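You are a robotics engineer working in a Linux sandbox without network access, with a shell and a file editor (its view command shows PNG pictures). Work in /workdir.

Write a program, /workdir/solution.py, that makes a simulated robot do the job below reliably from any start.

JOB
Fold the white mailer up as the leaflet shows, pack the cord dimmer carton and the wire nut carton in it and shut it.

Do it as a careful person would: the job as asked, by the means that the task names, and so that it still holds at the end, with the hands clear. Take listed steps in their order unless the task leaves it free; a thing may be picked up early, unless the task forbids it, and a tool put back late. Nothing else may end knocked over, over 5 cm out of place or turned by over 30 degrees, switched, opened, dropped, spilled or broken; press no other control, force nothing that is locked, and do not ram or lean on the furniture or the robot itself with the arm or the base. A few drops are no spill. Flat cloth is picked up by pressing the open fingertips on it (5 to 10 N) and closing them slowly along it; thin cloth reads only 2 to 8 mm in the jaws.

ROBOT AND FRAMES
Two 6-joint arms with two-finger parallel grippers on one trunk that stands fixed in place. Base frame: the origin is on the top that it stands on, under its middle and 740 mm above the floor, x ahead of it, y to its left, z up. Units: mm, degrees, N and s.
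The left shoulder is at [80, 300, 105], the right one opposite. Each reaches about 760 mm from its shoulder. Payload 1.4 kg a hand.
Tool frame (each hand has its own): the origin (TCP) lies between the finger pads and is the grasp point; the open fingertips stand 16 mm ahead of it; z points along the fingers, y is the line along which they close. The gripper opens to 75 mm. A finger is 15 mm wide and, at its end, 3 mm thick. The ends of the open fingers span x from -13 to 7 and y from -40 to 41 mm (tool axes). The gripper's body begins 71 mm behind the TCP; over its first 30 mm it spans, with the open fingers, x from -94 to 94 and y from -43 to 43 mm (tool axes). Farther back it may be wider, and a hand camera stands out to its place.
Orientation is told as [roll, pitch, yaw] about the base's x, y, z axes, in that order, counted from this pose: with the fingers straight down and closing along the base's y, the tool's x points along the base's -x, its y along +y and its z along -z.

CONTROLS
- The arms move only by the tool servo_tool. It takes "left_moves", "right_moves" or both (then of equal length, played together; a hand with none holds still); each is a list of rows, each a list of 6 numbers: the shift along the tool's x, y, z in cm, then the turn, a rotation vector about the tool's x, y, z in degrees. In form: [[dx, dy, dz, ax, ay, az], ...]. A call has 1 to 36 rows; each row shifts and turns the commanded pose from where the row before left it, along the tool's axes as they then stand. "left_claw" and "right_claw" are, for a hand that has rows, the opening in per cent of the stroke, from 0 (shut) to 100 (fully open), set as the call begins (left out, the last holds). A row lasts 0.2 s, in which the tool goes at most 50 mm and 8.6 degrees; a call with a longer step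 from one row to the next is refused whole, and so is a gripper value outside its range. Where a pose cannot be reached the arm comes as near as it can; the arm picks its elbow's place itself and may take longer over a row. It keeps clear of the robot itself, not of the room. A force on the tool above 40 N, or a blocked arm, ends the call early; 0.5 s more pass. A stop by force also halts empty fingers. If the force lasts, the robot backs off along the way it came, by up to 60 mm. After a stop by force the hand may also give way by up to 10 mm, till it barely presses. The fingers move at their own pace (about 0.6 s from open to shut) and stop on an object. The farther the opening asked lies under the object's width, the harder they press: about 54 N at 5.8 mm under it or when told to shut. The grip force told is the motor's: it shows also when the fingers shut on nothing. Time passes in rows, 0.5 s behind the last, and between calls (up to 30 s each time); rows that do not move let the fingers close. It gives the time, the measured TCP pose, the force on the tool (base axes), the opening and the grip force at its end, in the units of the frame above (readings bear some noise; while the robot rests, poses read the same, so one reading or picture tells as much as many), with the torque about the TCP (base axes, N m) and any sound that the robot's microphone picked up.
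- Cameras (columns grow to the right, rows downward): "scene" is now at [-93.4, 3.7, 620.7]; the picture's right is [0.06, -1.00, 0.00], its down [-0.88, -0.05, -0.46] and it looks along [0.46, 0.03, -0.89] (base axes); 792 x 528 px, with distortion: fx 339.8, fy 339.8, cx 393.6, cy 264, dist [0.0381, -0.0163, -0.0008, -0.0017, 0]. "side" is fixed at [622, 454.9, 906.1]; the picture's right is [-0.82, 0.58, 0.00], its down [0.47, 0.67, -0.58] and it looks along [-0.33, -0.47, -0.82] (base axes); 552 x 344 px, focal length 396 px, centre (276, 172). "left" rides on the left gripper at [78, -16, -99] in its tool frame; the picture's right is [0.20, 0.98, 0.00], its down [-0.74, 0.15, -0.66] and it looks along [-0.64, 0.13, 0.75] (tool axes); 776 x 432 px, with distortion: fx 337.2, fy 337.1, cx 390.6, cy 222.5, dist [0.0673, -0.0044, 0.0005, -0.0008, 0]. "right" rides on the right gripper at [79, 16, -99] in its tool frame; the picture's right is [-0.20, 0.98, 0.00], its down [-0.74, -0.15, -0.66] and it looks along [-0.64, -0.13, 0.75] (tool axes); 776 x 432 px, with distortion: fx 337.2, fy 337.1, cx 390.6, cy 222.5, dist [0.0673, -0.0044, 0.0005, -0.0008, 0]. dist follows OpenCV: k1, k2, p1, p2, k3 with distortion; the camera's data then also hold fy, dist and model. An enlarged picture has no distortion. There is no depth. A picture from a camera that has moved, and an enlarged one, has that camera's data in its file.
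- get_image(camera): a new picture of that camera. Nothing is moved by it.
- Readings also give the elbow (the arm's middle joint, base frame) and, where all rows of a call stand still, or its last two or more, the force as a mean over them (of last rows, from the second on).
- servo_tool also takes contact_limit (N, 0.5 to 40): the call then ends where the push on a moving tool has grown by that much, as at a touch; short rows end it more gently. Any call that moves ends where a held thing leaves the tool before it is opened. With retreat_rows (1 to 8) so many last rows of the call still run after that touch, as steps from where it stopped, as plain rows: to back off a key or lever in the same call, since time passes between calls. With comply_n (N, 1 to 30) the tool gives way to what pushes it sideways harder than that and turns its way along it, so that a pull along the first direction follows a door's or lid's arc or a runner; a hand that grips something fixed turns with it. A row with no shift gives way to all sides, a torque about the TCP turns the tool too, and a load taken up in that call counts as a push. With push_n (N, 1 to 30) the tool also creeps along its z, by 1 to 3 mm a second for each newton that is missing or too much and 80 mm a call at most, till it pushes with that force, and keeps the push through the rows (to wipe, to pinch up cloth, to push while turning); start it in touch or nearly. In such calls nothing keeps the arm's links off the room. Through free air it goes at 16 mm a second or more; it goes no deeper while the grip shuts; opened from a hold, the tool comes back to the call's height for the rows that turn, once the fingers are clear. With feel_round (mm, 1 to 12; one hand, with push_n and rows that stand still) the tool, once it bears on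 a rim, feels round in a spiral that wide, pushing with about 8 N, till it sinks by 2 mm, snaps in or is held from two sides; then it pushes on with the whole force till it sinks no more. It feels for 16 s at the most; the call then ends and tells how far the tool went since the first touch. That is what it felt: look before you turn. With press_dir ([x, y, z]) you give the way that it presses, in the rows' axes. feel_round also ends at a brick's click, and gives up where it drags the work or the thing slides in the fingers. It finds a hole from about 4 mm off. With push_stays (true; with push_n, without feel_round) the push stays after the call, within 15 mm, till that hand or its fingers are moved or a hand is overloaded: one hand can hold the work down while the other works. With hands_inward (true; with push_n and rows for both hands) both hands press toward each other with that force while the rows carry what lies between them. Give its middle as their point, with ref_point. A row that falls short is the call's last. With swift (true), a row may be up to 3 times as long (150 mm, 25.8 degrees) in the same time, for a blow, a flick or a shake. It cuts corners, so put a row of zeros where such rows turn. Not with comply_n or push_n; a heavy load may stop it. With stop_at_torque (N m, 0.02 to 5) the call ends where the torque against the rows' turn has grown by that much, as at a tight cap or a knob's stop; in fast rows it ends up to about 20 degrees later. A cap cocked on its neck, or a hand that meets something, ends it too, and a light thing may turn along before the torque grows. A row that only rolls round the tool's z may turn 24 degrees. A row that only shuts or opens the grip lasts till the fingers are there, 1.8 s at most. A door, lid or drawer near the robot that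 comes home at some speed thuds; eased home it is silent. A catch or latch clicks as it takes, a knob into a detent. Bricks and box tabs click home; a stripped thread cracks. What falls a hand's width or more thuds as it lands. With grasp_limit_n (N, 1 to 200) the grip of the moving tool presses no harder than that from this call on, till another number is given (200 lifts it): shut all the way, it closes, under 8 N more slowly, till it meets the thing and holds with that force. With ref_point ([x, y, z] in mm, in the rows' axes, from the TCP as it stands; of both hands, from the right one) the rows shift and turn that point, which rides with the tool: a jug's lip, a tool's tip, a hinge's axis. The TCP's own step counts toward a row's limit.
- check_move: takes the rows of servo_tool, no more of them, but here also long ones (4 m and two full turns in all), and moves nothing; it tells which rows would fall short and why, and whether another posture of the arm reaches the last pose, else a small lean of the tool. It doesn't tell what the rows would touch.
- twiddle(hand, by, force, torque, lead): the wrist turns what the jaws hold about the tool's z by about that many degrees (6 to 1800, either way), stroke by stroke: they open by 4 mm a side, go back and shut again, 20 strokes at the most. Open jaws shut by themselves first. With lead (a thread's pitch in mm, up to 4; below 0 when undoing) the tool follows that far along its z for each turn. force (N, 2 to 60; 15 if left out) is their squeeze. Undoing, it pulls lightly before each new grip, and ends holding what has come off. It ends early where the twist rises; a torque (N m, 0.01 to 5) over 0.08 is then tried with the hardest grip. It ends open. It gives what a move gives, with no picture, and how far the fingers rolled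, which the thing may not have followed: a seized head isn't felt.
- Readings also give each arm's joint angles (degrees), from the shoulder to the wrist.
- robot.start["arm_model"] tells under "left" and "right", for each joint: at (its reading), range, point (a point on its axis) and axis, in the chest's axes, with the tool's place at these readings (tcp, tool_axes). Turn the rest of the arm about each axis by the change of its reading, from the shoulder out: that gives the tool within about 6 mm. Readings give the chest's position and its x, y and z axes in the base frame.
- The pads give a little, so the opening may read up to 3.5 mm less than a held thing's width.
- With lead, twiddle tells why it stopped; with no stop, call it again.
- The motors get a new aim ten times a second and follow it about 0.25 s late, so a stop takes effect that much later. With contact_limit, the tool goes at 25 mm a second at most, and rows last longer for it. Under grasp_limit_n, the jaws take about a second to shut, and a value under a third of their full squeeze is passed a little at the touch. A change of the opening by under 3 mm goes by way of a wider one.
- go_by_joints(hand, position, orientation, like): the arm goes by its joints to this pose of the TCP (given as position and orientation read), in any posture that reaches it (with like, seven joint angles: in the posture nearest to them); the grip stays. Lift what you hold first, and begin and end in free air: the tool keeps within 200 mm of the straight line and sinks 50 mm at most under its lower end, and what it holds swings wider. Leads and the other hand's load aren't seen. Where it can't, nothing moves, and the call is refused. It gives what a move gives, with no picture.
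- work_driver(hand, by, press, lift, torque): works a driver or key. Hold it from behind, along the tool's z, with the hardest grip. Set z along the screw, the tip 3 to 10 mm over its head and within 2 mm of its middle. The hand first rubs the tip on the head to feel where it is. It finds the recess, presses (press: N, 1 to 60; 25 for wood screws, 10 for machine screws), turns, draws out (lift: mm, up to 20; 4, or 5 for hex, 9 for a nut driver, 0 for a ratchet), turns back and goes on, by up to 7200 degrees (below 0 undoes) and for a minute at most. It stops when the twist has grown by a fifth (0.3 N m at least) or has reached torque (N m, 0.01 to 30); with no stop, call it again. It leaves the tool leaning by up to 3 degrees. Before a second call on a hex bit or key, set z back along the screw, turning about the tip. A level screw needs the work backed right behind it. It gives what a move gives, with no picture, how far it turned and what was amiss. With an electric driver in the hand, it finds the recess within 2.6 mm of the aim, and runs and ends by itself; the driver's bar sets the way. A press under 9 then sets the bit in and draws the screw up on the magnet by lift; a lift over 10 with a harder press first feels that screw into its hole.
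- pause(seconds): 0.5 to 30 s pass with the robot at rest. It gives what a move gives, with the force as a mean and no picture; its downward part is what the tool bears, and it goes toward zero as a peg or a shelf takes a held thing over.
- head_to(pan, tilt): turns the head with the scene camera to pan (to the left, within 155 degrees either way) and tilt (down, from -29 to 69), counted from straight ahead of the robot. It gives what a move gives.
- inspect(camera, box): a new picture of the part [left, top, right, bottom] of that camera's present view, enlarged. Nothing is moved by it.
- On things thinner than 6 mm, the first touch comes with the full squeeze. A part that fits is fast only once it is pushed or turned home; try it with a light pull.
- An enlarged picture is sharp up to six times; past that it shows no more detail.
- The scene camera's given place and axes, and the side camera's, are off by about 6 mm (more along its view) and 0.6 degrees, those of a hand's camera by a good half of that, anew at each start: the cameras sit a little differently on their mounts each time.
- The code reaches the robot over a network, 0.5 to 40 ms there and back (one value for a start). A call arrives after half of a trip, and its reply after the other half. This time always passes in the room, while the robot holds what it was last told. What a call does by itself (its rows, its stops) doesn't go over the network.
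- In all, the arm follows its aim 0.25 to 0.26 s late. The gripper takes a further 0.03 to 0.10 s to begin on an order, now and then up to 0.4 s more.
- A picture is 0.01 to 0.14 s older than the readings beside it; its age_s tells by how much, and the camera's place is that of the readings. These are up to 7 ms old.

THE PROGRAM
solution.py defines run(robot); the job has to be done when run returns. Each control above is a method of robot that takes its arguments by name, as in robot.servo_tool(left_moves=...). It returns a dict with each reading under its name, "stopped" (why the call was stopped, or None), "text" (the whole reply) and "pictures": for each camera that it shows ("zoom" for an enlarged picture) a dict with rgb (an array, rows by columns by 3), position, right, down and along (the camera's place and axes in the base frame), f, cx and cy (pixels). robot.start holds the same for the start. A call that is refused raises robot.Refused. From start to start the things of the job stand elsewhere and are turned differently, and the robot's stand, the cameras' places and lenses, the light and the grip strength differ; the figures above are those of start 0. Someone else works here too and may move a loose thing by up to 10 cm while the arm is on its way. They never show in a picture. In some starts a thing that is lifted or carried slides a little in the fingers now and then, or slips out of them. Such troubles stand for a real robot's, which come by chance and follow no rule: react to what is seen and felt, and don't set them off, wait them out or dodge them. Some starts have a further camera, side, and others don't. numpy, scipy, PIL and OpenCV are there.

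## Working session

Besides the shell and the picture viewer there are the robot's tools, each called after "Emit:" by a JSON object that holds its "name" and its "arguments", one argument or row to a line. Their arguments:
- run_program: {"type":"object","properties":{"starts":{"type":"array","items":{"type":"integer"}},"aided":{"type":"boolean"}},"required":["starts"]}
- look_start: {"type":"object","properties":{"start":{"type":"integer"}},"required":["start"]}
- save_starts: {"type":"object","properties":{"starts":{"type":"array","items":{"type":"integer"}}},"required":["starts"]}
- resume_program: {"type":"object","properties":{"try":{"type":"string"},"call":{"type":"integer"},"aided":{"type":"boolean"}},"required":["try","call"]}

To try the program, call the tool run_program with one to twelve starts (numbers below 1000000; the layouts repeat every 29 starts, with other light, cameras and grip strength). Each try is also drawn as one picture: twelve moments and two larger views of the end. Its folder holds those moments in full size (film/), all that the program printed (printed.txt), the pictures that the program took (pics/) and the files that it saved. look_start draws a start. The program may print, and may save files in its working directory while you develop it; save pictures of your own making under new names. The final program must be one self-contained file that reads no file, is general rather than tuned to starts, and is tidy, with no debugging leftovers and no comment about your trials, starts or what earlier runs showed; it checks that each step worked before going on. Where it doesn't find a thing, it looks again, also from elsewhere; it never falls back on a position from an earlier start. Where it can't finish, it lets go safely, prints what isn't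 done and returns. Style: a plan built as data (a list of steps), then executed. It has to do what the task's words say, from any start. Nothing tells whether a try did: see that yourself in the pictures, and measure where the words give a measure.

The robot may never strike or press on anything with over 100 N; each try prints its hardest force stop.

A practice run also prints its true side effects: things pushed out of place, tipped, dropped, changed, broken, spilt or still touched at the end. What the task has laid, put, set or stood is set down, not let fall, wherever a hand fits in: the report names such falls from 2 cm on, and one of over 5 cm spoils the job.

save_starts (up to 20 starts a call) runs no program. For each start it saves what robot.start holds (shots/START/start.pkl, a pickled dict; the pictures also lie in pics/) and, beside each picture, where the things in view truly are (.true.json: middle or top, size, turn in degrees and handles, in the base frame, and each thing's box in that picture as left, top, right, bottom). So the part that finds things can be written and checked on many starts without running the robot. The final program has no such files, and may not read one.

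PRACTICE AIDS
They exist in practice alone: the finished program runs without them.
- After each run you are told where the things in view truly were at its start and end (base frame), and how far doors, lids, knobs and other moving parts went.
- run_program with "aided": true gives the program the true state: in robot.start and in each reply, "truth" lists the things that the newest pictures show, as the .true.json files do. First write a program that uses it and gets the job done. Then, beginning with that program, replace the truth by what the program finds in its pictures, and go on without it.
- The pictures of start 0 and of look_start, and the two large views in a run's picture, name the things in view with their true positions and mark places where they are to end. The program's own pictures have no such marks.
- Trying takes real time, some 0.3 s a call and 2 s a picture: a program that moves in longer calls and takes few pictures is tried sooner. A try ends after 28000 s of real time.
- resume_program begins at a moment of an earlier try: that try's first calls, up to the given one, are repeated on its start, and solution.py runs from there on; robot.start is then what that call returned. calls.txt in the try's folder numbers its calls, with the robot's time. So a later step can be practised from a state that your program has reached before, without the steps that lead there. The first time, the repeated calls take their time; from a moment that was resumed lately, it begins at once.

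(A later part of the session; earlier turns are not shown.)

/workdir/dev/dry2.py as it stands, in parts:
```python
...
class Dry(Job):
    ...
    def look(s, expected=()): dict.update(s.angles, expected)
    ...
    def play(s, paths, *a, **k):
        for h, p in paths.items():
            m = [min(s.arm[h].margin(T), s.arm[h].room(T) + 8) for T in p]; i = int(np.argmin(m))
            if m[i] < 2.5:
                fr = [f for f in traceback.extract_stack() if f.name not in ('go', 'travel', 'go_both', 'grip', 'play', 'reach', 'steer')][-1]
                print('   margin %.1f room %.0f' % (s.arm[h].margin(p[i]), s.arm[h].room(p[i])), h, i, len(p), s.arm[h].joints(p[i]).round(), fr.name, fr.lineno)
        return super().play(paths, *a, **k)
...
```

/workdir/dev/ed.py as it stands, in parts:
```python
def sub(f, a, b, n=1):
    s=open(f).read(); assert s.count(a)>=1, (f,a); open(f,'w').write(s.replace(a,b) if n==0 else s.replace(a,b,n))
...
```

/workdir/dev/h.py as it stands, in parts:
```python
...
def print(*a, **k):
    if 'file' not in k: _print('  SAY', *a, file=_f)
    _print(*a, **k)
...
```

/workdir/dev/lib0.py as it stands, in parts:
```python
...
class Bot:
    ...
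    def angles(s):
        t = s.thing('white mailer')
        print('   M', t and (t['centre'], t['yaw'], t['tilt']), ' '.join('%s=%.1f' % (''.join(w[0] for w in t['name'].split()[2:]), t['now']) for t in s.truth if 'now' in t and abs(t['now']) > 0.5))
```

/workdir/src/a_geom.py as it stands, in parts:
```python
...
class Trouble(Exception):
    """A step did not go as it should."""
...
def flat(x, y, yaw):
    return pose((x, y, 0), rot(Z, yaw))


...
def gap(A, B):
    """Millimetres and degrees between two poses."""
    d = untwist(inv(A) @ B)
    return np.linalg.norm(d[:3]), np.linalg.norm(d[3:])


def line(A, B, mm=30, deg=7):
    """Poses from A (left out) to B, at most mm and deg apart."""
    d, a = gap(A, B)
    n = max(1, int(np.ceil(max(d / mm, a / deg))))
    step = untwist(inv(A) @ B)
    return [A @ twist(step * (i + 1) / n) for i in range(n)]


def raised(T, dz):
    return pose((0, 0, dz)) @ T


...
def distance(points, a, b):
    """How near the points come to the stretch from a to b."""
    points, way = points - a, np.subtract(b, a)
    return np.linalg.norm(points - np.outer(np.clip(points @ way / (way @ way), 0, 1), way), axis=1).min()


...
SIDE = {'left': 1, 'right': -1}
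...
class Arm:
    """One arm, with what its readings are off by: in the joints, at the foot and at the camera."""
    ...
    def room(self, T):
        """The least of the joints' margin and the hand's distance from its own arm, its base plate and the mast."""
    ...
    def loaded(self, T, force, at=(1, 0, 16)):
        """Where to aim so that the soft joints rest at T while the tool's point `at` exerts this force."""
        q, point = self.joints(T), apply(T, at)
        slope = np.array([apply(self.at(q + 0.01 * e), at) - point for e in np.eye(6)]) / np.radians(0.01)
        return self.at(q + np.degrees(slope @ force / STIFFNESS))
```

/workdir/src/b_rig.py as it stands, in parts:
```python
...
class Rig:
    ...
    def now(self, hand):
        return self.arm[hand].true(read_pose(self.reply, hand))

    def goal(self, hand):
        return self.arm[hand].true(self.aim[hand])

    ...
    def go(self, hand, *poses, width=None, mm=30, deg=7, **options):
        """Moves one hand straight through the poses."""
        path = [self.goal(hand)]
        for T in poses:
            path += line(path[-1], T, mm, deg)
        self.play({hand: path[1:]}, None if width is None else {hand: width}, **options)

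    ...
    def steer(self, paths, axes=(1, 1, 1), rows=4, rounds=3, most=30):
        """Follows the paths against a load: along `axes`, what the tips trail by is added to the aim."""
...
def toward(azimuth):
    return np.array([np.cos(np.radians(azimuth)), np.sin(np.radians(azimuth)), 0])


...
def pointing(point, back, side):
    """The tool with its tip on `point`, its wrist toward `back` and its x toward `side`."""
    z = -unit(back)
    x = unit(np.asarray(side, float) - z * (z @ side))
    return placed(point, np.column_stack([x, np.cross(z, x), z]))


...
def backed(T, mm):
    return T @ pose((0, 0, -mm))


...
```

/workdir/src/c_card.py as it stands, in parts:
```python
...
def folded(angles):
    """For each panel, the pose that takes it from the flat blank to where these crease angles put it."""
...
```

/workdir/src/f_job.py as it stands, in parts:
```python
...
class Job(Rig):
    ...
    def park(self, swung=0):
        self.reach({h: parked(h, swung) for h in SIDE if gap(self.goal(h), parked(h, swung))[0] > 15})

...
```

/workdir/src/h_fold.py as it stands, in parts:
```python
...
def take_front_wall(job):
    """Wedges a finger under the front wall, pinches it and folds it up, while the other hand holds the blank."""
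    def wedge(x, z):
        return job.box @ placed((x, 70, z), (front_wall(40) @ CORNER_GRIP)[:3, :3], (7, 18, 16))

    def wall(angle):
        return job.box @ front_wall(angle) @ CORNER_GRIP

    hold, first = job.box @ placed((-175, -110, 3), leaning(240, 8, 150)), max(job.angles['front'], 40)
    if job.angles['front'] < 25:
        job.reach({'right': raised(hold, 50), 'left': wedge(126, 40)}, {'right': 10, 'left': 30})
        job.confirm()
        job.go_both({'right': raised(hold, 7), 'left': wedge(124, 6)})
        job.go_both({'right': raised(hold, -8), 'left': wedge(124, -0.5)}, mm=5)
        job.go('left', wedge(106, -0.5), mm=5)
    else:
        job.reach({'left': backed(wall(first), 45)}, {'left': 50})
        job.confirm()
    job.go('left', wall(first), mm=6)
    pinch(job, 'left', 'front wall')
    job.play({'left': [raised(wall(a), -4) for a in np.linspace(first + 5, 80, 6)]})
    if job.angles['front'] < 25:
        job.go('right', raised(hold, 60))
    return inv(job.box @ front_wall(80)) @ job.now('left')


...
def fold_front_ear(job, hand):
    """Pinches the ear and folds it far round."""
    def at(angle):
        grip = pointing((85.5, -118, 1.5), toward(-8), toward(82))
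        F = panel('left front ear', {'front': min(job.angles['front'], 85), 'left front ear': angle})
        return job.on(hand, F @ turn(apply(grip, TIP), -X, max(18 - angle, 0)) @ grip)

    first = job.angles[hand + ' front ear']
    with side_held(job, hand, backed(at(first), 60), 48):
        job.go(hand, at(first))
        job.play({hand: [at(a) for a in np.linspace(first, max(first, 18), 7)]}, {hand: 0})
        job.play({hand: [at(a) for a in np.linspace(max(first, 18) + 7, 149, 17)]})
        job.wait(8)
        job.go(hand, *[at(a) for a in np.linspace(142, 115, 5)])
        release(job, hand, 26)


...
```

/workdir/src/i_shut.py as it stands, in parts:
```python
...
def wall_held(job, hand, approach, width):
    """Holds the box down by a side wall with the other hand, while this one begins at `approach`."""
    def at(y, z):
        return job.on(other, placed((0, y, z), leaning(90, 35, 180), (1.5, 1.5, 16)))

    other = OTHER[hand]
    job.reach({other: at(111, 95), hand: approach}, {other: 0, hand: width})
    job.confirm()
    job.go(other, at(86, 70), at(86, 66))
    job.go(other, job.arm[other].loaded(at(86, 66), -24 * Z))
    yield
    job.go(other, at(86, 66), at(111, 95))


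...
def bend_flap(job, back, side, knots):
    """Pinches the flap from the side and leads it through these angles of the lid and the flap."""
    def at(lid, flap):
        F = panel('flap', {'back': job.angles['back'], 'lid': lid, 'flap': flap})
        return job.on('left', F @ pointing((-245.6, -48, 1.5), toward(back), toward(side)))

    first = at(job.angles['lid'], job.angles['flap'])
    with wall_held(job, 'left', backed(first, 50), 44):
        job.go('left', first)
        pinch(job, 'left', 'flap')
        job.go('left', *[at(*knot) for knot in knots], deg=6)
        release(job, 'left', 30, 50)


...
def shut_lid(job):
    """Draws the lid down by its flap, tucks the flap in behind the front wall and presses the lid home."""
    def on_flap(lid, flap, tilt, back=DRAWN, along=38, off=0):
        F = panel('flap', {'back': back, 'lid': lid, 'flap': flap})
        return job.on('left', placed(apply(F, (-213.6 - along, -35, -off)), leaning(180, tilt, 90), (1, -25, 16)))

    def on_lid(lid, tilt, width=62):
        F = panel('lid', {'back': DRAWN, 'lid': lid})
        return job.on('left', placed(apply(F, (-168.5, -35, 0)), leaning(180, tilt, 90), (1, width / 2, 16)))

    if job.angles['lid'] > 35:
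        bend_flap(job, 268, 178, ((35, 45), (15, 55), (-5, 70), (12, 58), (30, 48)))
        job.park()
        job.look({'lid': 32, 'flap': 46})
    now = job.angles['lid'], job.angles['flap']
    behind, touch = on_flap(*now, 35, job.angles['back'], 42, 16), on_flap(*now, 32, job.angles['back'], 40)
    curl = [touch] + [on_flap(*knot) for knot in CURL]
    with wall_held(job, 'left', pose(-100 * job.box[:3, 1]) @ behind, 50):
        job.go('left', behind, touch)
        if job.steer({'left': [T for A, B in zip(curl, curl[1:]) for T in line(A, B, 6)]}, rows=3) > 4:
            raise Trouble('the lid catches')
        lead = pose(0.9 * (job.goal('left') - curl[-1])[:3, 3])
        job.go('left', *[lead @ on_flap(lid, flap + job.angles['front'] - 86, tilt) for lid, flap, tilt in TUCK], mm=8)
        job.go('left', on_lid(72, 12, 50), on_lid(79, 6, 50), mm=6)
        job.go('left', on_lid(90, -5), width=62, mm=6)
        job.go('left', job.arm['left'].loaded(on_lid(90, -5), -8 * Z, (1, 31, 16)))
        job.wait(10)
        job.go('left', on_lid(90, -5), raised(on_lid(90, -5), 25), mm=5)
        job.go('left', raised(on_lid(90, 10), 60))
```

```bash
cd /workdir; cat src/d_see.py; cat dev/ed.py
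```

```text
# ---------------------------------------------------------------- pictures

SLANTS = 12


class View:
    """A picture, its camera's pose, and which of its pixels are not covered by the robot."""

    def __init__(self, picture, reply, camera='scene'):
        self.lens, self.rgb = picture, picture['rgb'].astype('f4')
        axes = np.column_stack([picture['right'], picture['down'], picture['along']])
        self.pose = pose(picture['position'], Rotation.from_matrix(axes).as_matrix())
        self.sight = camera, self.pose, read_pose(reply, camera) if camera in SIDE else None
        self.free = np.ones(self.rgb.shape[:2], 'f4')
        cube = block(*[(-42, 42)] * 3)
        solids = [np.vstack([cube * [1, 1, .5] + 20 * Z, cube / 2 + np.multiply(MAST[1], .75)])]
        for hand in SIDE:
            frames = links(hand, joints_for(hand, read_pose(reply, hand)))
            solids += [apply(frames[-1], part) for part in hand_parts(reply[hand + '_width'])]
            spine = [frames[0][:3, 3] * [1, 1, .3]] + [F[:3, 3] for F in frames[1:5]]
            solids += [np.vstack([a + cube, b + cube]) for a, b in zip(spine, spine[1:])]
        for solid in solids:
            if apply(inv(self.pose), solid)[:, 2].min() > 15:
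                cv2.fillConvexPoly(self.free, cv2.convexHull(self.project(solid).astype('i4')), 0)
        self.free = cv2.erode(self.free, np.ones((7, 7)), borderValue=0)
        smooth = cv2.GaussianBlur(self.rgb, (0, 0), 0.8)
        (red, green, blue), self.tone = np.moveaxis(smooth, -1, 0), np.log(smooth + 50)
        self.blue, self.green, self.pale = blue / np.percentile(blue, 98), green, blue / (red + 12)
        self.rosy = red * (blue + 8) / (green + 8) ** 2

    def project(self, points, camera=None):
        d = apply(inv(self.pose if camera is None else camera), points)
        x, y = np.moveaxis(d[..., :2] / np.maximum(d[..., 2:], 5), -1, 0)
        k1, k2, p1, p2, k3 = self.lens.get('dist', np.zeros(5))
        r2 = np.minimum(x * x + y * y, 3.5)
        gain = 1 + k1 * r2 + k2 * r2 ** 2 + k3 * r2 ** 3
        u = x * gain + 2 * p1 * x * y + p2 * (r2 + 2 * x * x)
        v = y * gain + p1 * (r2 + 2 * y * y) + 2 * p2 * x * y
        f = self.lens['f']
        return np.stack([f * u + self.lens['cx'], self.lens.get('fy', f) * v + self.lens['cy']], -1)

    @cached_property
    def edge_distances(self):
        """For each slant, how many pixels it is to the nearest edge of about that slant."""
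        (du, dv), soft = ([cv2.Sobel(image, -1, *order, scale=125) for order in ((1, 0), (0, 1))]
                          for image in (self.tone, cv2.GaussianBlur(self.tone, (0, 0), 5)))
        sharp = np.maximum(np.hypot(du, dv) - np.hypot(*soft), 0)
        du, dv = (np.take_along_axis(d * sharp / (np.hypot(du, dv) + 1e-6), sharp.argmax(2)[..., None], 2)[..., 0]
                  for d in (du, dv))
        edges = (cv2.Canny(du.astype('i2'), dv.astype('i2'), 16, 30, L2gradient=True) > 0) & (self.free > 0)
        slant = np.arctan2(du, -dv)
        return np.array([cv2.distanceTransform(1 - (edges & (np.cos(2 * (slant - a)) > 0.8)).astype('u1'), cv2.DIST_L2, 5)
                         for a in np.arange(SLANTS) * np.pi / SLANTS])

    def wood(self):
        """The paleness and the brightness of the table top."""
        wooden = (abs(self.pale - 0.56) < 0.17) & (self.green > 80) & (self.free > 0)
        return (np.median(self.pale[wooden]), np.median(self.green[wooden])) if wooden.any() else (0.6, 150)

    def card(self):
        """How much each pixel looks like white card, from 0 to 1."""
        pale, bright = self.wood()
        return np.clip((self.pale - pale - 0.05) / 0.1, 0, 1) * np.clip((self.green / bright - 0.55) / 0.2, 0, 1)

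    def bare(self):
        """Which pixels show the bare table top."""
        pale, bright = self.wood()
        brown = self.green * (1 - self.pale) > 0.45 * bright * (1 - pale)
        return brown & (abs(self.pale - pale) < 0.16) & (abs(self.rosy - 0.92) < 0.16)

    def tinted(self, colour):
        """How much each pixel looks red or blue, from 0 to 1."""
        if colour == 'red':
            return np.clip((self.rosy - 1.1) / 0.2, 0, 1) * (self.pale < 0.85)
        return np.clip((self.pale / self.wood()[0] - 1.85) / 0.3, 0, 1)

    def from_above(self, image, centre, span, step):
        """The image laid on the level plane through `centre`, zero where the robot covers it. Rows run along y."""
        offsets = np.arange(-(span // step), span // step + 1) * step
        grid = np.stack([*np.meshgrid(offsets, offsets), np.zeros((len(offsets),) * 2)], -1) + centre
        return sample(image * self.free, self.project(grid))


def sample(image, uv):
    return cv2.remap(image.astype('f4'), uv[..., 0].astype('f4'), uv[..., 1].astype('f4'), cv2.INTER_LINEAR)


def search(view, likeness, faces, guess, yaws, radius, step, height=0):
    """The level pose near `guess` at which these faces, each with its expected likeness, best match the picture."""
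    eye, centre = view.pose[:3, 3], np.r_[guess[:2, 3], height]
    size = max(np.linalg.norm(points, axis=1).max() for points, _ in faces) * 1.5 + 8 * step
    half, reach = int(size // step), int(radius // step)
    alike, unlike = (view.from_above(image, centre, (half + reach) * step, step) for image in (likeness, 1 - likeness))
    best = (-np.inf, None)
    for yaw in yaws:
        stencil = np.zeros((2 * half + 1,) * 2, 'f4')
        for points, value in faces:
            P = apply(guess @ flat(0, 0, yaw), points)
            P = eye + (P - eye) * (eye[2] - height) / np.maximum(eye[2] - P[:, 2:], 20) - centre
            hull = cv2.convexHull(((P[:, :2] / step + half) * 16).astype('i4'))
            cv2.fillConvexPoly(stencil, hull, value, shift=4)
        ring = cv2.dilate(abs(stencil), cv2.getStructuringElement(cv2.MORPH_ELLIPSE, (15, 15))) * (stencil == 0)
        match = cv2.matchTemplate(alike, stencil - ring, cv2.TM_CCORR) - cv2.matchTemplate(unlike, stencil, cv2.TM_CCORR)
        _, score, _, at = cv2.minMaxLoc(match / abs(stencil).sum())
        if score > best[0]:
            best = score, flat(*(np.subtract(at, reach) * step), 0) @ guess @ flat(0, 0, yaw)
    return best


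def card_faces(angles):
    return [(apply(F, [(*p, 1.5) for p in PANELS[name][3]]), 1) for name, F in folded(angles).items()]


def carton_faces(length, width, height):
    """A carton is coloured all over, but for its lettering and a white stripe along its top."""
    ends = -length / 2, length / 2
    return [(block(ends, (-width / 2, width / 2), (0, height)), 1),
            (block(np.multiply(ends, 0.8), (-0.15 * width, 0.35 * width), [height]), 0.4),
            (block(ends, (-width / 2, -0.3 * width), [height]), 0)]


SLABS = [np.vstack([np.insert(ConvexHull(outline).equations, 2, 0, 1), (0, 0, 1, -3), (0, 0, -1, 0)])
         for *_, outline in PANELS.values()]


def panel_rims(spacing=4.5):
    """Points along the cut edges and the crease of each panel, on both faces:
    the panel's number, the point, the outward direction there, and whether it is on the crease."""
    rims = []
    for k, (parent, hinge, axis, outline) in enumerate(PANELS.values()):
        corners = np.array([(x, y, 0) for x, y in outline])
        for a, b in zip(corners, np.roll(corners, -1, 0)):
            out, count = unit(np.cross(b - a, Z)), max(round(np.linalg.norm(b - a) / spacing), 1)
            out *= np.sign(out @ (a - corners.mean(0)))
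            hinged = bool(parent) and abs(out @ axis) < 0.01 and abs(out @ (a - (*hinge, 0))) < 0.01
            for p in a + np.outer((np.arange(count) + 0.5) / count, b - a):
                joined = any((planes @ (*(p + out / 2 + Z), 1)).max() < 0 for planes in SLABS)
                notched = abs(p[:2]).min() < 12 and abs(p[:2]).max() > 110
                if hinged or not (joined or notched):
                    rims += [(k, p + z * Z, out, hinged) for z in (0, 3)]
    return [np.array(column) for column in zip(*rims)]


RIMS = panel_rims()


def each(frames, points):
    """Each point moved by its own frame."""
    return np.einsum('nij,nj->ni', frames[:, :3, :3], points) + frames[:, :3, 3]


def open_rims(eye, angles, faces=(0, 3)):
    """The edges that the folded card shows to an eye given in its frame: panel numbers, points, outward directions."""
    panel, points, out, hinged = (column[np.isin(RIMS[1][:, 2], faces)] for column in RIMS)
    frames = np.array(list(folded(angles).values()))
    fold = np.radians([angles.get(name, 0) for name in PANELS])[panel]
    inner, half = points[:, 2:] > 0, fold[:, None] / 2
    ridge = out * np.sin(half) - Z * np.cos(half)
    on_crease = points * [1, 1, 0] + 1.5 * (Z + np.where(inner, -ridge / np.cos(half), ridge))
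    points, hidden = np.where(hinged[:, None], on_crease, points), hinged & (fold < 0.95)
    places = each(frames[panel], points)
    for F, planes in zip(frames, SLABS):
        planes = planes @ inv(F) + (0, 0, 0, 0.5)
        near, far = planes[:, :3] @ places.T + planes[:, 3:], (planes[:, :3] @ eye + planes[:, 3])[:, None]
        t = near / (near - far + 1e-9)
        hidden |= np.where(far < near, t, 0).max(0) < np.where(far < near, 1, t).min(0)
    return panel[~hidden], points[~hidden], out[~hidden]


def edge_match(view, box, angles, blur, shifts=np.zeros((1, 3)), below=np.inf, every=1):
    """For each shift of the box, how well its edges (those below some height) lie on edges of the picture."""
    panel, points, out = open_rims(apply(inv(box), view.pose[:3, 3]), angles)
    frames = placed_panels(box, angles)[panel]
    points, ahead = each(frames, points), each(frames, points + np.cross(out, Z))
    points, ahead = (P[points[:, 2] < below][::every] for P in (points, ahead))
    du, dv = (view.project(ahead) - view.project(points)).T
    slant = np.round(np.arctan2(dv, du) / np.pi * SLANTS).astype(int) % SLANTS
    u, v = np.moveaxis(np.clip(view.project(points + shifts[:, None]) + 0.5, 0, np.subtract(view.free.shape[::-1], 1)), -1, 0)
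    u, v, scale = u.astype(int), v.astype(int), view.lens['f'] / gap(view.pose, box)[0]
    return ((np.exp(-(view.edge_distances[slant, v, u] / (blur * scale)) ** 2) - 0.4) * view.free[v, u]).sum(1)


def shift_onto_edges(view, box, angles, radius, step, yaws, **options):
    """The level pose near `box` at which the card's edges best match the picture's."""
    steps = np.arange(-(radius // step), radius // step + 1) * step
    shifts = block(steps, steps, [0])
    scores = np.array([edge_match(view, box @ flat(0, 0, yaw), angles, step, shifts, **options) for yaw in yaws])
    row, column = np.unravel_index(scores.argmax(), scores.shape)
    return pose(shifts[column]) @ box @ flat(0, 0, yaws[row])


def fold_onto_edges(view, box, angles, crease, low, high):
    """The angle of this crease at which the card's edges best match the picture's."""
    lever = max(abs(np.cross(apply(F, [(*p, 0) for p in PANELS[name][3]]) - apply(hinge, (*PANELS[crease][1], 0)),
                             hinge[:3, :3] @ PANELS[crease][2])).max()
                for hinge in [folded(angles)[crease]] for name, F in folded(angles).items() if crease in lineage(name))
    for blur in (2.5, 1.2):
        step = np.degrees(blur / lever)
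        options = np.arange(low, high + step / 2, step)
        best = options[np.argmax([edge_match(view, box, {**angles, crease: a}, blur)[0] for a in options])]
        low, high = best - 2 * step, best + 2 * step
    return best


def find_edges(view, uv, normals, reach, white):
    """Along each normal, where the picture changes most (if `white`, from card to darker or browner), and how sharply."""
    offsets = np.arange(-reach - 1.5, reach + 1.51, 0.5)
    places = uv[:, None] + normals[:, None] * offsets[:, None]
    blue, pale, tone, free = (sample(image, places) for image in (view.blue, view.pale, view.tone, view.free))
    if white:
        change = np.maximum(blue[:, :-4] - blue[:, 4:], 1.2 * (pale[:, :-4] - pale[:, 4:]))
    else:
        change = abs(tone[:, :-4] - tone[:, 4:]).max(2)
    change *= (free[:, :-4] > 0.99) & (free[:, 4:] > 0.99)
    a, b, c, offsets = change[:, :-2], change[:, 1:-1], change[:, 2:], offsets[3:-3]
    merit = b * (b >= np.maximum(a, c))
    k = np.argmax((merit if white else merit ** 0.3) * np.exp(-0.5 * (offsets / (1.2 * reach)) ** 2), 1)
    a, b, c, merit = (values[np.arange(len(uv)), k] for values in (a, b, c, merit))
    found = offsets[k] + 0.5 * np.clip(0.5 * (a - c) / np.minimum(a - 2 * b + c, -1e-6), -1, 1)
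    return uv + normals * found[:, None], merit


def trace(view, state, spread, reaches, white=False):
    """Fits the numbers x of state(x) = (camera, box, angles) to the card's edges in the picture.
    Gives them, their covariance, and for each edge point in view whether the picture has an edge there."""
    x, spread = np.zeros(len(spread)), np.asarray(spread, float)
    for reach in reaches:
        camera, box, angles = state(x)
        panel, points, out = open_rims(apply(inv(box), camera[:3, 3]), angles, (3,) if white else (0, 3))
        frames = placed_panels(box, angles)[panel]
        uv, along, outward = (view.project(each(frames, points + d), camera) for d in (0, np.cross(out, Z), out))
        normals = (along - uv) @ [[0, -1], [1, 0]]
        normals *= np.sign((normals * (outward - uv)).sum(1))[:, None] / (np.hypot(*normals.T)[:, None] + 1e-9)
        shown = sample(view.free, uv[None])[0] > 0.99
        if shown.sum() < 20:
            return x, np.diag(spread ** 2), np.zeros(1, bool)
        panel, points, normals = panel[shown], points[shown], normals[shown]
        edges, sharpness = find_edges(view, uv[shown], normals, reach, white)

        def misfit(x):
            camera, box, angles = state(x)
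            off = ((view.project(each(placed_panels(box, angles)[panel], points), camera) - edges) * normals).sum(1)
            return np.r_[off * (sharpness > 0.06), x / spread * reach / 4]

        fit = least_squares(misfit, x, loss='cauchy', f_scale=reach / 4, x_scale=spread, max_nfev=12)
        x = fit.x
    on_edge = (sharpness > 0.06) & (abs(fit.fun[:len(panel)]) < reach / 2)
    return x, np.linalg.inv(fit.jac.T @ fit.jac + np.diag(1 / spread ** 2)), on_edge
def sub(f, a, b, n=1):
    s=open(f).read(); assert s.count(a)>=1, (f,a); open(f,'w').write(s.replace(a,b) if n==0 else s.replace(a,b,n))
def cut(f, a, b, new):
    s=open(f).read(); i=s.index(a); j=s.index(b,i) if b else len(s); open(f,'w').write(s[:i]+new+s[j:])
A,B,C,D,E,F,G,H,I,J=['/workdir/src/'+n for n in 'a_geom.py b_rig.py c_card.py d_see.py e_cal.py f_job.py g_ready.py h_fold.py i_shut.py j_plan.py'.split()]
```

```bash
cd /workdir; cat dev/dry2.py | head -80; cat dev/L.py; cat mk.sh
```

```text
# kinematic dry run of the whole plan on layouts: python3 dev/dry2.py [upto] layouts...
import sys, traceback
exec(open('/workdir/dev/L.py').read())
class Fake:
    class Refused(Exception): pass
    def __init__(s, start):
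        s.T = {h: read_pose(start, h) for h in SIDE}; s.w = {h: 75 for h in SIDE}; s.t = 0; s.n = 0; s.start = s.rep(); s.held = 2.2; s.track = []
    def rep(s):
        r = dict(t=s.t, stopped=None, text='click')
        for h, T in s.T.items():
            r[h + '_position'] = T[:3, 3]; r[h + '_orientation'] = Rotation.from_matrix(T[:3, :3] @ np.diag([-1., 1, -1])).as_euler('xyz', degrees=True)
            r[h + '_width'] = s.w[h]; r[h + '_joint angles'] = [0] * 7; r[h + '_ft_force'] = np.zeros(3); r[h + '_grasp_force'] = 57
        return r
    def servo_tool(s, **k):
        for h in s.T:
            if h + '_claw' in k: s.w[h] = max(s.held, k[h + '_claw'] * .75)
            for row in k.get(h + '_moves', []):
                assert np.linalg.norm(row[:3]) <= 5.001 and np.linalg.norm(row[3:]) <= 8.601, ('row too long', row)
                s.T[h] = s.T[h] @ twist(np.array(row) * [10, 10, 10, 1, 1, 1]); s.track.append((h, s.T[h], s.w[h], s.step))
        s.t += .5 + .2 * max(len(k.get(h + '_moves', [])) for h in s.T); s.n += 1
        return s.rep()
    def pause(s, seconds): s.t += seconds; return s.rep()
    def go_by_joints(s, **k): return s.rep()
    def head_to(s, **k): return s.rep()
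_pk = Counter()
def packed(job, name): _pk[name] += 1; job.robot.held = 2.2; return _pk[name] % 2 == 0
class Dry(Job):
    def view(s, *a, **k): return None
    def look(s, expected=()): dict.update(s.angles, expected)
    def confirm(s): pass
    def close_view(s): return None
    def find_carton(s, name): s.park(0); return s.C[name]
    def map_table(s, v): pass
    def spot(s, view, name, guess, radius): s.robot.held = CARTONS[name].size[1]; s.cur = name; return guess
    def grip(s, hand, width, force=200, rows=3):
        if force == 13: s.robot.held = 68
        super().grip(hand, width, force, rows)
        if width > 50 and getattr(s, 'cur', None):
            s.C[s.cur] = level(s.goal(hand) @ pose((0,0,16))); print('   put', s.cur[:4], s.C[s.cur][:2, 3].round(), round(yaw_of(s.C[s.cur]))); s.cur = None
        if force != 22: s.robot.held = 2.2
    def play(s, paths, *a, **k):
        for h, p in paths.items():
            m = [min(s.arm[h].margin(T), s.arm[h].room(T) + 8) for T in p]; i = int(np.argmin(m))
            if m[i] < 2.5:
                fr = [f for f in traceback.extract_stack() if f.name not in ('go', 'travel', 'go_both', 'grip', 'play', 'reach', 'steer')][-1]
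                print('   margin %.1f room %.0f' % (s.arm[h].margin(p[i]), s.arm[h].room(p[i])), h, i, len(p), s.arm[h].joints(p[i]).round(), fr.name, fr.lineno)
        return super().play(paths, *a, **k)
def dry(i, steps, verbose=False):
    start = pickle.load(open('/workdir/shots/%d/start.pkl' % i, 'rb')); T = truth(i); f = Fake(start); job = Dry(f)
    t = T['white mailer']; job.box = flat(*t['centre'][:2], t['yaw'] - 90)
    job.C = {n: flat(*T[n]['centre'][:2], T[n]['yaw']) for n in CARTONS}
    yy, xx = np.mgrid[:301, :301] * 5. - 750; xx += 150
    v = View(start['pictures']['scene'], start); Job.map_table(job, v)
    col = np.nonzero(job.table_top()[:, 150])[0].min(); row = np.nonzero(job.table_top()[130])[0].max()
    top = (xx <= xx[0, row]) & (yy >= yy[min(col, np.nonzero(job.table_top()[:, 120])[0].min()), 0]) & (xx > -100); job.bare |= top & ~job.seen & (np.hypot(xx - 60, abs(yy) - 300) > 150) & (yy < 400)
    print('layout', i, job.box[:2, 3], round(yaw_of(job.box)), [C[:2, 3] for C in job.C.values()])
    for step in steps:
        if step.action in (calibrate, find_blank): continue
        f.step = step.what; t0, c0 = f.t, time.time()
        try: perform(job, step)
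        except Exception as e:
            print('   FAILED', step.what, repr(e))
            if not isinstance(e, (Stuck, Trouble)): traceback.print_exc()
            break
        if verbose or time.time() - c0 > 8: print('  %-45s %4.0f s  (cpu %.1f)' % (step.what, f.t - t0, time.time() - c0))
    return f
if __name__ == '__main__':
    if sys.argv[1] == 'all':
        f = dry(int(sys.argv[2]), PLAN + [Step('x', lambda j: j.look({'lid': 54, 'flap': 40, 'back': 91})), PLAN[-1]], True); print(f.t, f.n); pickle.dump(f.track, open('/tmp/track.pkl', 'wb'))
    else:
        for i in sys.argv[1:]: dry(int(i), PLAN[:6] + ([Step('x', lambda j: (setattr(j, 'box', j.home), print('   edge', j.table_edge)))] + [s for s in PLAN if s.action is pack]))
import pickle,json,glob,time,os
for f in sorted(glob.glob('/workdir/src/[a-j]_*.py')): exec(open(f).read())
np.set_printoptions(precision=2,suppress=True,linewidth=200)
def stack(M,ang): return np.array([M@F for F in folded(ang).values()])
def overlay(view,box,angles,sc=1,camera=None):
    camera=view.pose if camera is None else camera; frames=placed_panels(box,angles)
    im=view.rgb[...,::-1].astype('u1').copy(); im[view.free<.5]//=2
    im=cv2.resize(im,None,fx=sc,fy=sc)
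    panel,points,out=open_rims(apply(inv(box),camera[:3,3]),angles); uv=view.project(each(frames[panel],points),camera)
    for p in uv: cv2.circle(im,tuple(((p+.5)*sc*16-8).astype(int)),16,(0,0,255),-1,shift=4)
    return im
def montage(ims,n):
    H=max(i.shape[0] for i in ims);W=max(i.shape[1] for i in ims)
    ims=[np.pad(i,((0,H-i.shape[0]),(0,W-i.shape[1]),(0,0))) for i in ims]
    while len(ims)%n: ims.append(ims[0]*0)
    cv2.imwrite('/workdir/pics/t.png',np.vstack([np.hstack(ims[k:k+n]) for k in range(0,len(ims),n)]))
def truth(i):
    T={}
    for c in ('scene','side','left','right'):
        try:
            for t in json.load(open('/workdir/shots/%d/pics/000_%s.true.json'%(i,c)))['things']: T[t['name']]=t
        except Exception: pass
    return T
#!/bin/bash
cd /workdir; cat "$@" > solution.py; python3 -m py_compile solution.py
```

```bash
cd /workdir; cat > /tmp/e.py <<'EOF'
exec(open('/workdir/dev/ed.py').read())
sub(A, "np.clip(points @ way / (way @ way), 0, 1)", "np.clip(points @ way / (way @ way + 1e-9), 0, 1)")
sub(I, """    job.go(other, at(86, 70), at(86, 66))
    job.go(other, job.arm[other].loaded(at(86, 66), -24 * Z))
    yield
    job.go(other, at(86, 66), at(111, 95))
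""", """    job.steer({other: line(job.goal(other), at(84, 71))}, (1, 1, 0), rows=2, rounds=2)
    job.go(other, raised(job.goal(other), -7), job.arm[other].loaded(at(84, 66), -24 * Z))
    if gap(job.now(other), at(84, 66))[0] > 15:
        raise Trouble('the finger slipped off the side wall')
    yield
    job.go(other, at(84, 66), at(111, 95))
""")
sub(H, "{'right': raised(hold, -8), 'left'", "{'right': job.arm['right'].loaded(hold, -22 * Z), 'left'")
sub(H, """        job.go(hand, at(first))
        job.play({hand: [at(a) for a in np.linspace(first, max(first, 18), 7)]}, {hand: 0})
""", """        job.go(hand, at(first), at(max(first, 12)))
        job.play({hand: [at(max(first, 18))] * 3}, {hand: 0})
""")
sub(I, """        bend_flap(job, 268, 178, ((35, 45), (15, 55), (-5, 70), (12, 58), (30, 48)))
        job.park()
        job.look({'lid': 32, 'flap': 46})
""", """        bend_flap(job, 268, 178, ((35, 45), (10, 55), (-20, 62), *[(-42, 65)] * 30, (-15, 55), (10, 45)))
        job.park()
        job.look({'lid': 10, 'flap': 44})
""")
sub(I, "if job.angles['lid'] > 35:", "if job.angles['lid'] > 22:")
EOF
python3 /tmp/e.py; python3 dev/dry2.py all 7 | tail -22; python3 dev/dry2.py all 6 | tail -12
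```

```text
  break the crease of the front wall              18 s  (cpu 0.1)
   margin 1.4 room 1 left 7 19 [ 29.  28.  71.  87.  55. -59.] raise_walls 91
  raise the front wall and the back wall          58 s  (cpu 0.3)
   margin 1.9 room 2 left 8 9 [ 23.  40.  62.  86.  53. -64.] slide_box 109
   margin 2.4 room 2 left 23 24 [  42.  -17.  130.   46.   80. -116.] slide_box 109
  turn the box round                              24 s  (cpu 0.3)
  stand the front wall upright                    25 s  (cpu 0.2)
  fold the left back ear in                       27 s  (cpu 0.2)
  fold the left front ear in                      27 s  (cpu 0.2)
  fold the right back ear in                      27 s  (cpu 0.2)
  fold the right front ear in                     27 s  (cpu 0.2)
  roll the left side wall in                      38 s  (cpu 0.3)
  roll the right side wall in                     38 s  (cpu 0.3)
   put cord [283.  -1.] 90
  pack the cord dimmer carton                     16 s  (cpu 0.2)
   put wire [283.   1.] -90
  pack the wire nut carton                        18 s  (cpu 0.2)
  crease the wings of the lid                     32 s  (cpu 0.2)
fold the left wing square: the finger slipped off the side wall; trying again
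fold the left wing square: the finger slipped off the side wall; trying again
   FAILED fold the left wing square Stuck(Trouble('the finger slipped off the side wall'))
445.5000000000001 219
  fold the right front ear in                     27 s  (cpu 0.2)
  roll the left side wall in                      38 s  (cpu 0.3)
  roll the right side wall in                     38 s  (cpu 0.3)
   put cord [252.  -1.] 90
  pack the cord dimmer carton                     19 s  (cpu 0.3)
   put wire [252.   1.] -90
  pack the wire nut carton                        18 s  (cpu 0.2)
  crease the wings of the lid                     32 s  (cpu 0.2)
fold the left wing square: the finger slipped off the side wall; trying again
fold the left wing square: the finger slipped off the side wall; trying again
   FAILED fold the left wing square Stuck(Trouble('the finger slipped off the side wall'))
443.0000000000001 214
```

```bash
cd /workdir; python3 - <<'EOF'
exec(open('/workdir/dev/ed.py').read())
sub('/workdir/dev/dry2.py', "class Dry(Job):\n", """_ld = Arm.loaded
def _loaded(s, T, *a): s.last = T, _ld(s, T, *a); return s.last[1]
Arm.loaded = _loaded
class Dry(Job):
    def now(s, h):
        T = super().now(h); L = getattr(s.arm[h], 'last', None)
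        return L[0] if L and gap(T, L[1])[0] < 1 else T
""")
EOF
python3 dev/dry2.py all 7 | tail -12; python3 dev/dry2.py all 6 | tail -12
```

```text
  fold the left wing square                       14 s  (cpu 0.3)
  fold the right wing square                      14 s  (cpu 0.3)
  fold the flap                                   18 s  (cpu 0.3)
  shut the lid                                    36 s  (cpu 0.3)
  x                                                0 s  (cpu 0.0)
   margin -4.0 room -4 left 22 23 [  5.  10. 170. -92.   7.  86.] wall_held 48
   margin -1.3 room -1 left 1 2 [ 19.  11. 167. -89.  21.  85.] bend_flap 98
   margin 0.5 room 1 left 0 3 [ 19.  10. 167. -87.  21.  85.] pinch 15
   margin -29.5 room -30 left 13 49 [ 11.  23. 133. -59.  12. 148.] bend_flap 100
   margin 0.5 room 0 left 0 2 [ 15.   5. 151. -60.  16. 118.] release 21
  shut the lid                                    63 s  (cpu 1.4)
555.7000000000005 271
  fold the left wing square                       14 s  (cpu 0.3)
  fold the right wing square                      14 s  (cpu 0.3)
  fold the flap                                   18 s  (cpu 0.3)
  shut the lid                                    36 s  (cpu 0.2)
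  x                                                0 s  (cpu 0.0)
   margin -6.4 room -6 left 22 23 [  6.   6. 177. -94.   8.  86.] wall_held 48
   margin -3.8 room -4 left 1 2 [ 22.   7. 174. -92.  24.  85.] bend_flap 98
   margin 0.5 room 1 left 0 3 [ 22.   4. 173. -87.  24.  84.] pinch 15
   margin -30.2 room -30 left 13 49 [ 12.  19. 141. -63.  13. 148.] bend_flap 100
   margin 0.5 room 0 left 0 2 [ 16.  -2. 157. -60.  18. 118.] release 21
  shut the lid                                    63 s  (cpu 1.4)
553.6000000000006 266
```

```bash
cd /workdir; sed -n 1,60p dev/sim.py
```

```text
for f in ('a_geom','b_rig','c_card'): exec(open('/workdir/src/%s.py'%f).read())
from scipy.spatial import ConvexHull, cKDTree
import itertools
np.set_printoptions(precision=1,suppress=True,linewidth=170)
def box(x0,x1,y0,y1,z0,z1): return np.array(list(itertools.product((x0,x1),(y0,y1),(z0,z1))),float)
def cyl(a,b,r,n=10):
    a,b=np.array(a,float),np.array(b,float); t=unit(b-a); u=unit(np.cross(t,[.3,.5,.81])); v=np.cross(t,u)
    return np.array([p+r*(np.cos(k)*u+np.sin(k)*v) for p in (a,b) for k in np.arange(n)*2*np.pi/n])
FING=[[(7,16,2),(-4,16,2),(7,-12,7),(-29,-12,7)],[(7,-12,7),(-29,-12,7),(7,-42,17),(-56,-42,17)],[(7,-42,17),(-56,-42,17),(7,-60,26),(-96,-58,26)]]
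def parts(h,w):
    P={}
    for s,n in ((1,'f+'),(-1,'f-')):
        for k,F in enumerate(FING): P[n+str(k)]=np.array([(x,s*(w/2+y),z) for x,z,t in F for y in (0,t)],float)
    P['body']=box(-96,7,-43,43,-90,-62); P['wrist']=cyl((-44,0,-90),(-44,0,-195),31)
    cy=-16*SIDE[h]; P['stalk']=cyl((0,0,-105),(80,cy,-108),7,6); P['cam']=cyl((74,cy+1,-95),(94,cy-3,-118),17,8)
    return P
def sample(V,d):
    H=ConvexHull(V); out=[]
    for s in H.simplices:
        a,b,c=V[s]; n=int(max(np.linalg.norm(b-a),np.linalg.norm(c-a),np.linalg.norm(c-b))/d)+1
        out+=[a+(b-a)*i/n+(c-a)*j/n for i in range(n+1) for j in range(n+1-i)]
    out=np.array(out); _,i=np.unique(np.round(out/(d*.8)),axis=0,return_index=True)
    return np.vstack([V,out[i]])
_c={}
def cloud(h,w):
    k=(h,round(w))
    if k not in _c:
        P=parts(h,w); S={n:sample(V,3.5 if n[-1]=='0' else 7) for n,V in P.items()}
        _c[k]=(np.vstack(list(S.values())),np.array([n for n,v in S.items() for _ in v]))
    return _c[k]
def armpts(h,T):
    F=links(h,joints_for(h,T)); o=[f[:3,3] for f in F]
    return np.vstack([np.linspace(o[1],o[2],10),np.linspace(o[2],o[3],10),np.linspace(o[3],o[4],4),apply(F[3],np.linspace((0,0,74),(-75,0,80),5)),apply(F[3],np.linspace((-40,0,20),(-60,0,-20),2))])
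PL={}
for n,(_,_,_,o) in PANELS.items():
    o=np.array(o,float); E=ConvexHull(o).equations; PL[n]=E
def pdist(n,F,P):
    q=apply(inv(F),P); d=(q[:,:2]@PL[n][:,:2].T+PL[n][:,2]).max(1); z=abs(q[:,2]-1.5)-1.5
    return np.where((d>0)&(z>0),np.hypot(d,z),np.maximum(d,z))
def clear(h,T,w,M,ang,skip=(),tips=(),other=None):
    """smallest clearances: dict name->(mm,part). tips: panels that the finger ends may touch"""
    P,N=cloud(h,w); tipm=(P[:,2]>-13); P=apply(T,P); out={}; A=armpts(h,T)
    for n,F in folded(ang).items():
        if n in skip: continue
        d=pdist(n,M@F,P)
        if n in tips: d=d+tipm*50
        i=d.argmin(); out[n]=(d[i],N[i]); da=pdist(n,M@F,A).min()-36
        if da<d[i]: out[n]=(da,'arm')
    z=P[:,2]+tipm*50; i=z.argmin(); out['table']=(z[i],N[i])
    Q=np.vstack([P,A]); r=np.r_[np.zeros(len(P)),np.full(len(A),36)]
    out['mast']=((np.hypot(Q[:,0]+np.maximum(Q[:,2]-60,0)*.15,Q[:,1])-np.where(Q[:,2]<90,50,22)-r).min()-15,'')
    out['joints']=(Arm(h).margin(T),'')
    if other is not None:
        oh='left' if h=='right' else 'right'; P2=apply(other[0],cloud(oh,other[1])[0][::2]); A2=armpts(oh,other[0])
        t=cKDTree(P2); out['hand']=(min(t.query(P[::3])[0].min(),t.query(A)[0].min()-36,cKDTree(P).query(A2)[0].min()-36,cKDTree(A).query(A2)[0].min()-80)-10,'')
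    return out
def worst(c,n=3): return ' '.join('%s:%.0f%s'%(k,v[0],'/'+v[1] if v[1] else '') for k,v in sorted(c.items(),key=lambda kv:kv[1][0])[:n])
def shapes(M,ang,hands):
    S=[]
    for n,F in folded(ang).items():
```

```bash
cd /workdir; cat > /tmp/t.py <<'EOF'
exec(open('/workdir/dev/sim.py').read())
HALF=flat(0,0,180)
base={'front':86,'back':85}
for h in SIDE: base.update({h+' front ear':89,h+' back ear':89,h+' outer':90,h+' top':90,h+' inner':90,h+' wing':92})
arm=Arm('left')
res=[]
for x0 in (252,285,305):
  M=flat(x0,0,180)
  for back in range(225,286,5):
    for sg in (90,-90):
      for along,y in ((32,-48),(40,-48),(40,-55)):
        def at(lid,flap):
            F=HALF@folded({'back':85,'lid':lid,'flap':flap})['flap']
            return M@HALF@F@pointing((-213.6-along,y,1.5),toward(back),toward(back+sg))
        ks=[(57,38),(35,45),(10,55),(-20,62),(-42,65),(-15,55),(10,45)]
        m=[arm.room(at(*k)) for k in ks]+[arm.room(backed(at(*ks[0]),40)),arm.room(backed(at(*ks[-1]),50))]
        res.append((x0,round(min(m)),back,sg,along,y,np.round(m)))
for x0 in (252,285,305):
    for r in sorted([r for r in res if r[0]==x0],key=lambda r:-r[1])[:6]: print(r)
EOF
python3 /tmp/t.py
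```

```text
(252, -8, 225, 90, 40, -48, array([-4., 11., 27., 50., 49., 52., 36., -8., 39.]))
(252, -9, 225, 90, 32, -48, array([-4., 10., 27., 50., 51., 51., 35., -9., 38.]))
(252, -9, 225, 90, 40, -55, array([-6., 10., 27., 50., 48., 52., 36., -9., 38.]))
(252, -9, 260, -90, 40, -55, array([-5.,  5., 10., -1., -9., -3.,  4., -8., 10.]))
(252, -10, 255, -90, 32, -48, array([ -6.,   4.,  11.,   2.,  -4.,   1.,   6., -10.,  16.]))
(252, -12, 230, 90, 32, -48, array([ -8.,   8.,  24.,  47.,  52.,  48.,  33., -12.,  34.]))
(285, -4, 255, -90, 32, -48, array([-1., 11., 13.,  4., -1.,  3.,  8., -4., 16.]))
(285, -5, 255, -90, 40, -48, array([-1.,  9., 12.,  4., -2.,  3.,  7., -5., 16.]))
(285, -6, 255, -90, 40, -55, array([-1.,  9., 13.,  5.,  1.,  4.,  9., -6., 15.]))
(285, -7, 260, -90, 40, -55, array([-1., 11., 11.,  0., -7., -1.,  5., -1.,  9.]))
(285, -8, 250, -90, 32, -48, array([-2.,  8., 14.,  7.,  3.,  6., 10., -8., 20.]))
(285, -9, 250, -90, 40, -48, array([-4.,  7., 14.,  7.,  3.,  6.,  9., -9., 20.]))
(305, -1, 255, -90, 32, -48, array([ 0., 15., 13.,  5., -0.,  4.,  8., -1., 16.]))
(305, -1, 255, -90, 40, -48, array([-0., 13., 13.,  5., -0.,  4.,  8., -1., 16.]))
(305, -1, 255, -90, 40, -55, array([-1., 13., 14.,  6.,  2.,  5.,  9., -1., 14.]))
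(305, -3, 250, -90, 32, -48, array([-1., 12., 15.,  8.,  4.,  7., 11., -3., 21.]))
(305, -5, 250, -90, 40, -48, array([-1., 11., 14.,  8.,  4.,  7., 10., -5., 21.]))
(305, -5, 250, -90, 40, -55, array([-1., 11., 15.,  9.,  6.,  8., 12., -5., 20.]))
```

```bash
cd /workdir; cat > /tmp/e.py <<'EOF'
exec(open('/workdir/dev/ed.py').read())
sub(I, "bend_flap(job, 268, 178,", "bend_flap(job, 255, 165,")
sub(I, "backed(first, 50), 44)", "backed(first, 45), 44)")
EOF
python3 /tmp/e.py; python3 dev/dry2.py all 7 | tail -8; python3 dev/dry2.py all 6 | tail -8; grep -n "" runs/071_start36/calls.txt | awk -F'[ :]+' '$0 ~ /t=79[5-9]|t=80[0-9]/' | head; tail -3 runs/071_start36/calls.txt | cut -c1-150; sed -n 1,3p runs/071_start36/calls.txt | cut -c1-150
```

```text
  shut the lid                                    36 s  (cpu 0.3)
  x                                                0 s  (cpu 0.0)
   margin -17.7 room -18 left 22 23 [   8.   10.  182. -106.   23.   88.] wall_held 48
   margin -11.0 room -11 left 1 2 [ 22.   9. 177. -99.  37.  87.] bend_flap 98
   margin 0.5 room 1 left 0 3 [ 21.   3. 174. -87.  34.  84.] pinch 15
   margin -0.2 room -0 left 13 49 [ 11.  10. 128. -10.  22. 118.] bend_flap 100
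  shut the lid                                    63 s  (cpu 1.3)
555.5000000000006 271
  x                                                0 s  (cpu 0.0)
   margin -25.3 room -25 left 22 23 [  10.   11.  189. -113.   25.   88.] wall_held 48
shut the lid: a pose is out of the left arm's reach; trying again
   margin -120.5 room -120 left 34 35 [   8.   83.  152. -208.   17.   61.] wall_held 48
shut the lid: a pose is out of the left arm's reach; trying again
   margin -120.5 room -120 left 34 35 [   8.   83.  152. -208.   17.   61.] wall_held 48
   FAILED shut the lid Stuck(Trouble("a pose is out of the left arm's reach"))
490.20000000000033 236
506 936.5 s servo_tool
507 939.6 s servo_tool
508 939.6 s inspect
1 1.4 s head_to
2 1.4 s get_image
3 2.6 s go_by_joints
```

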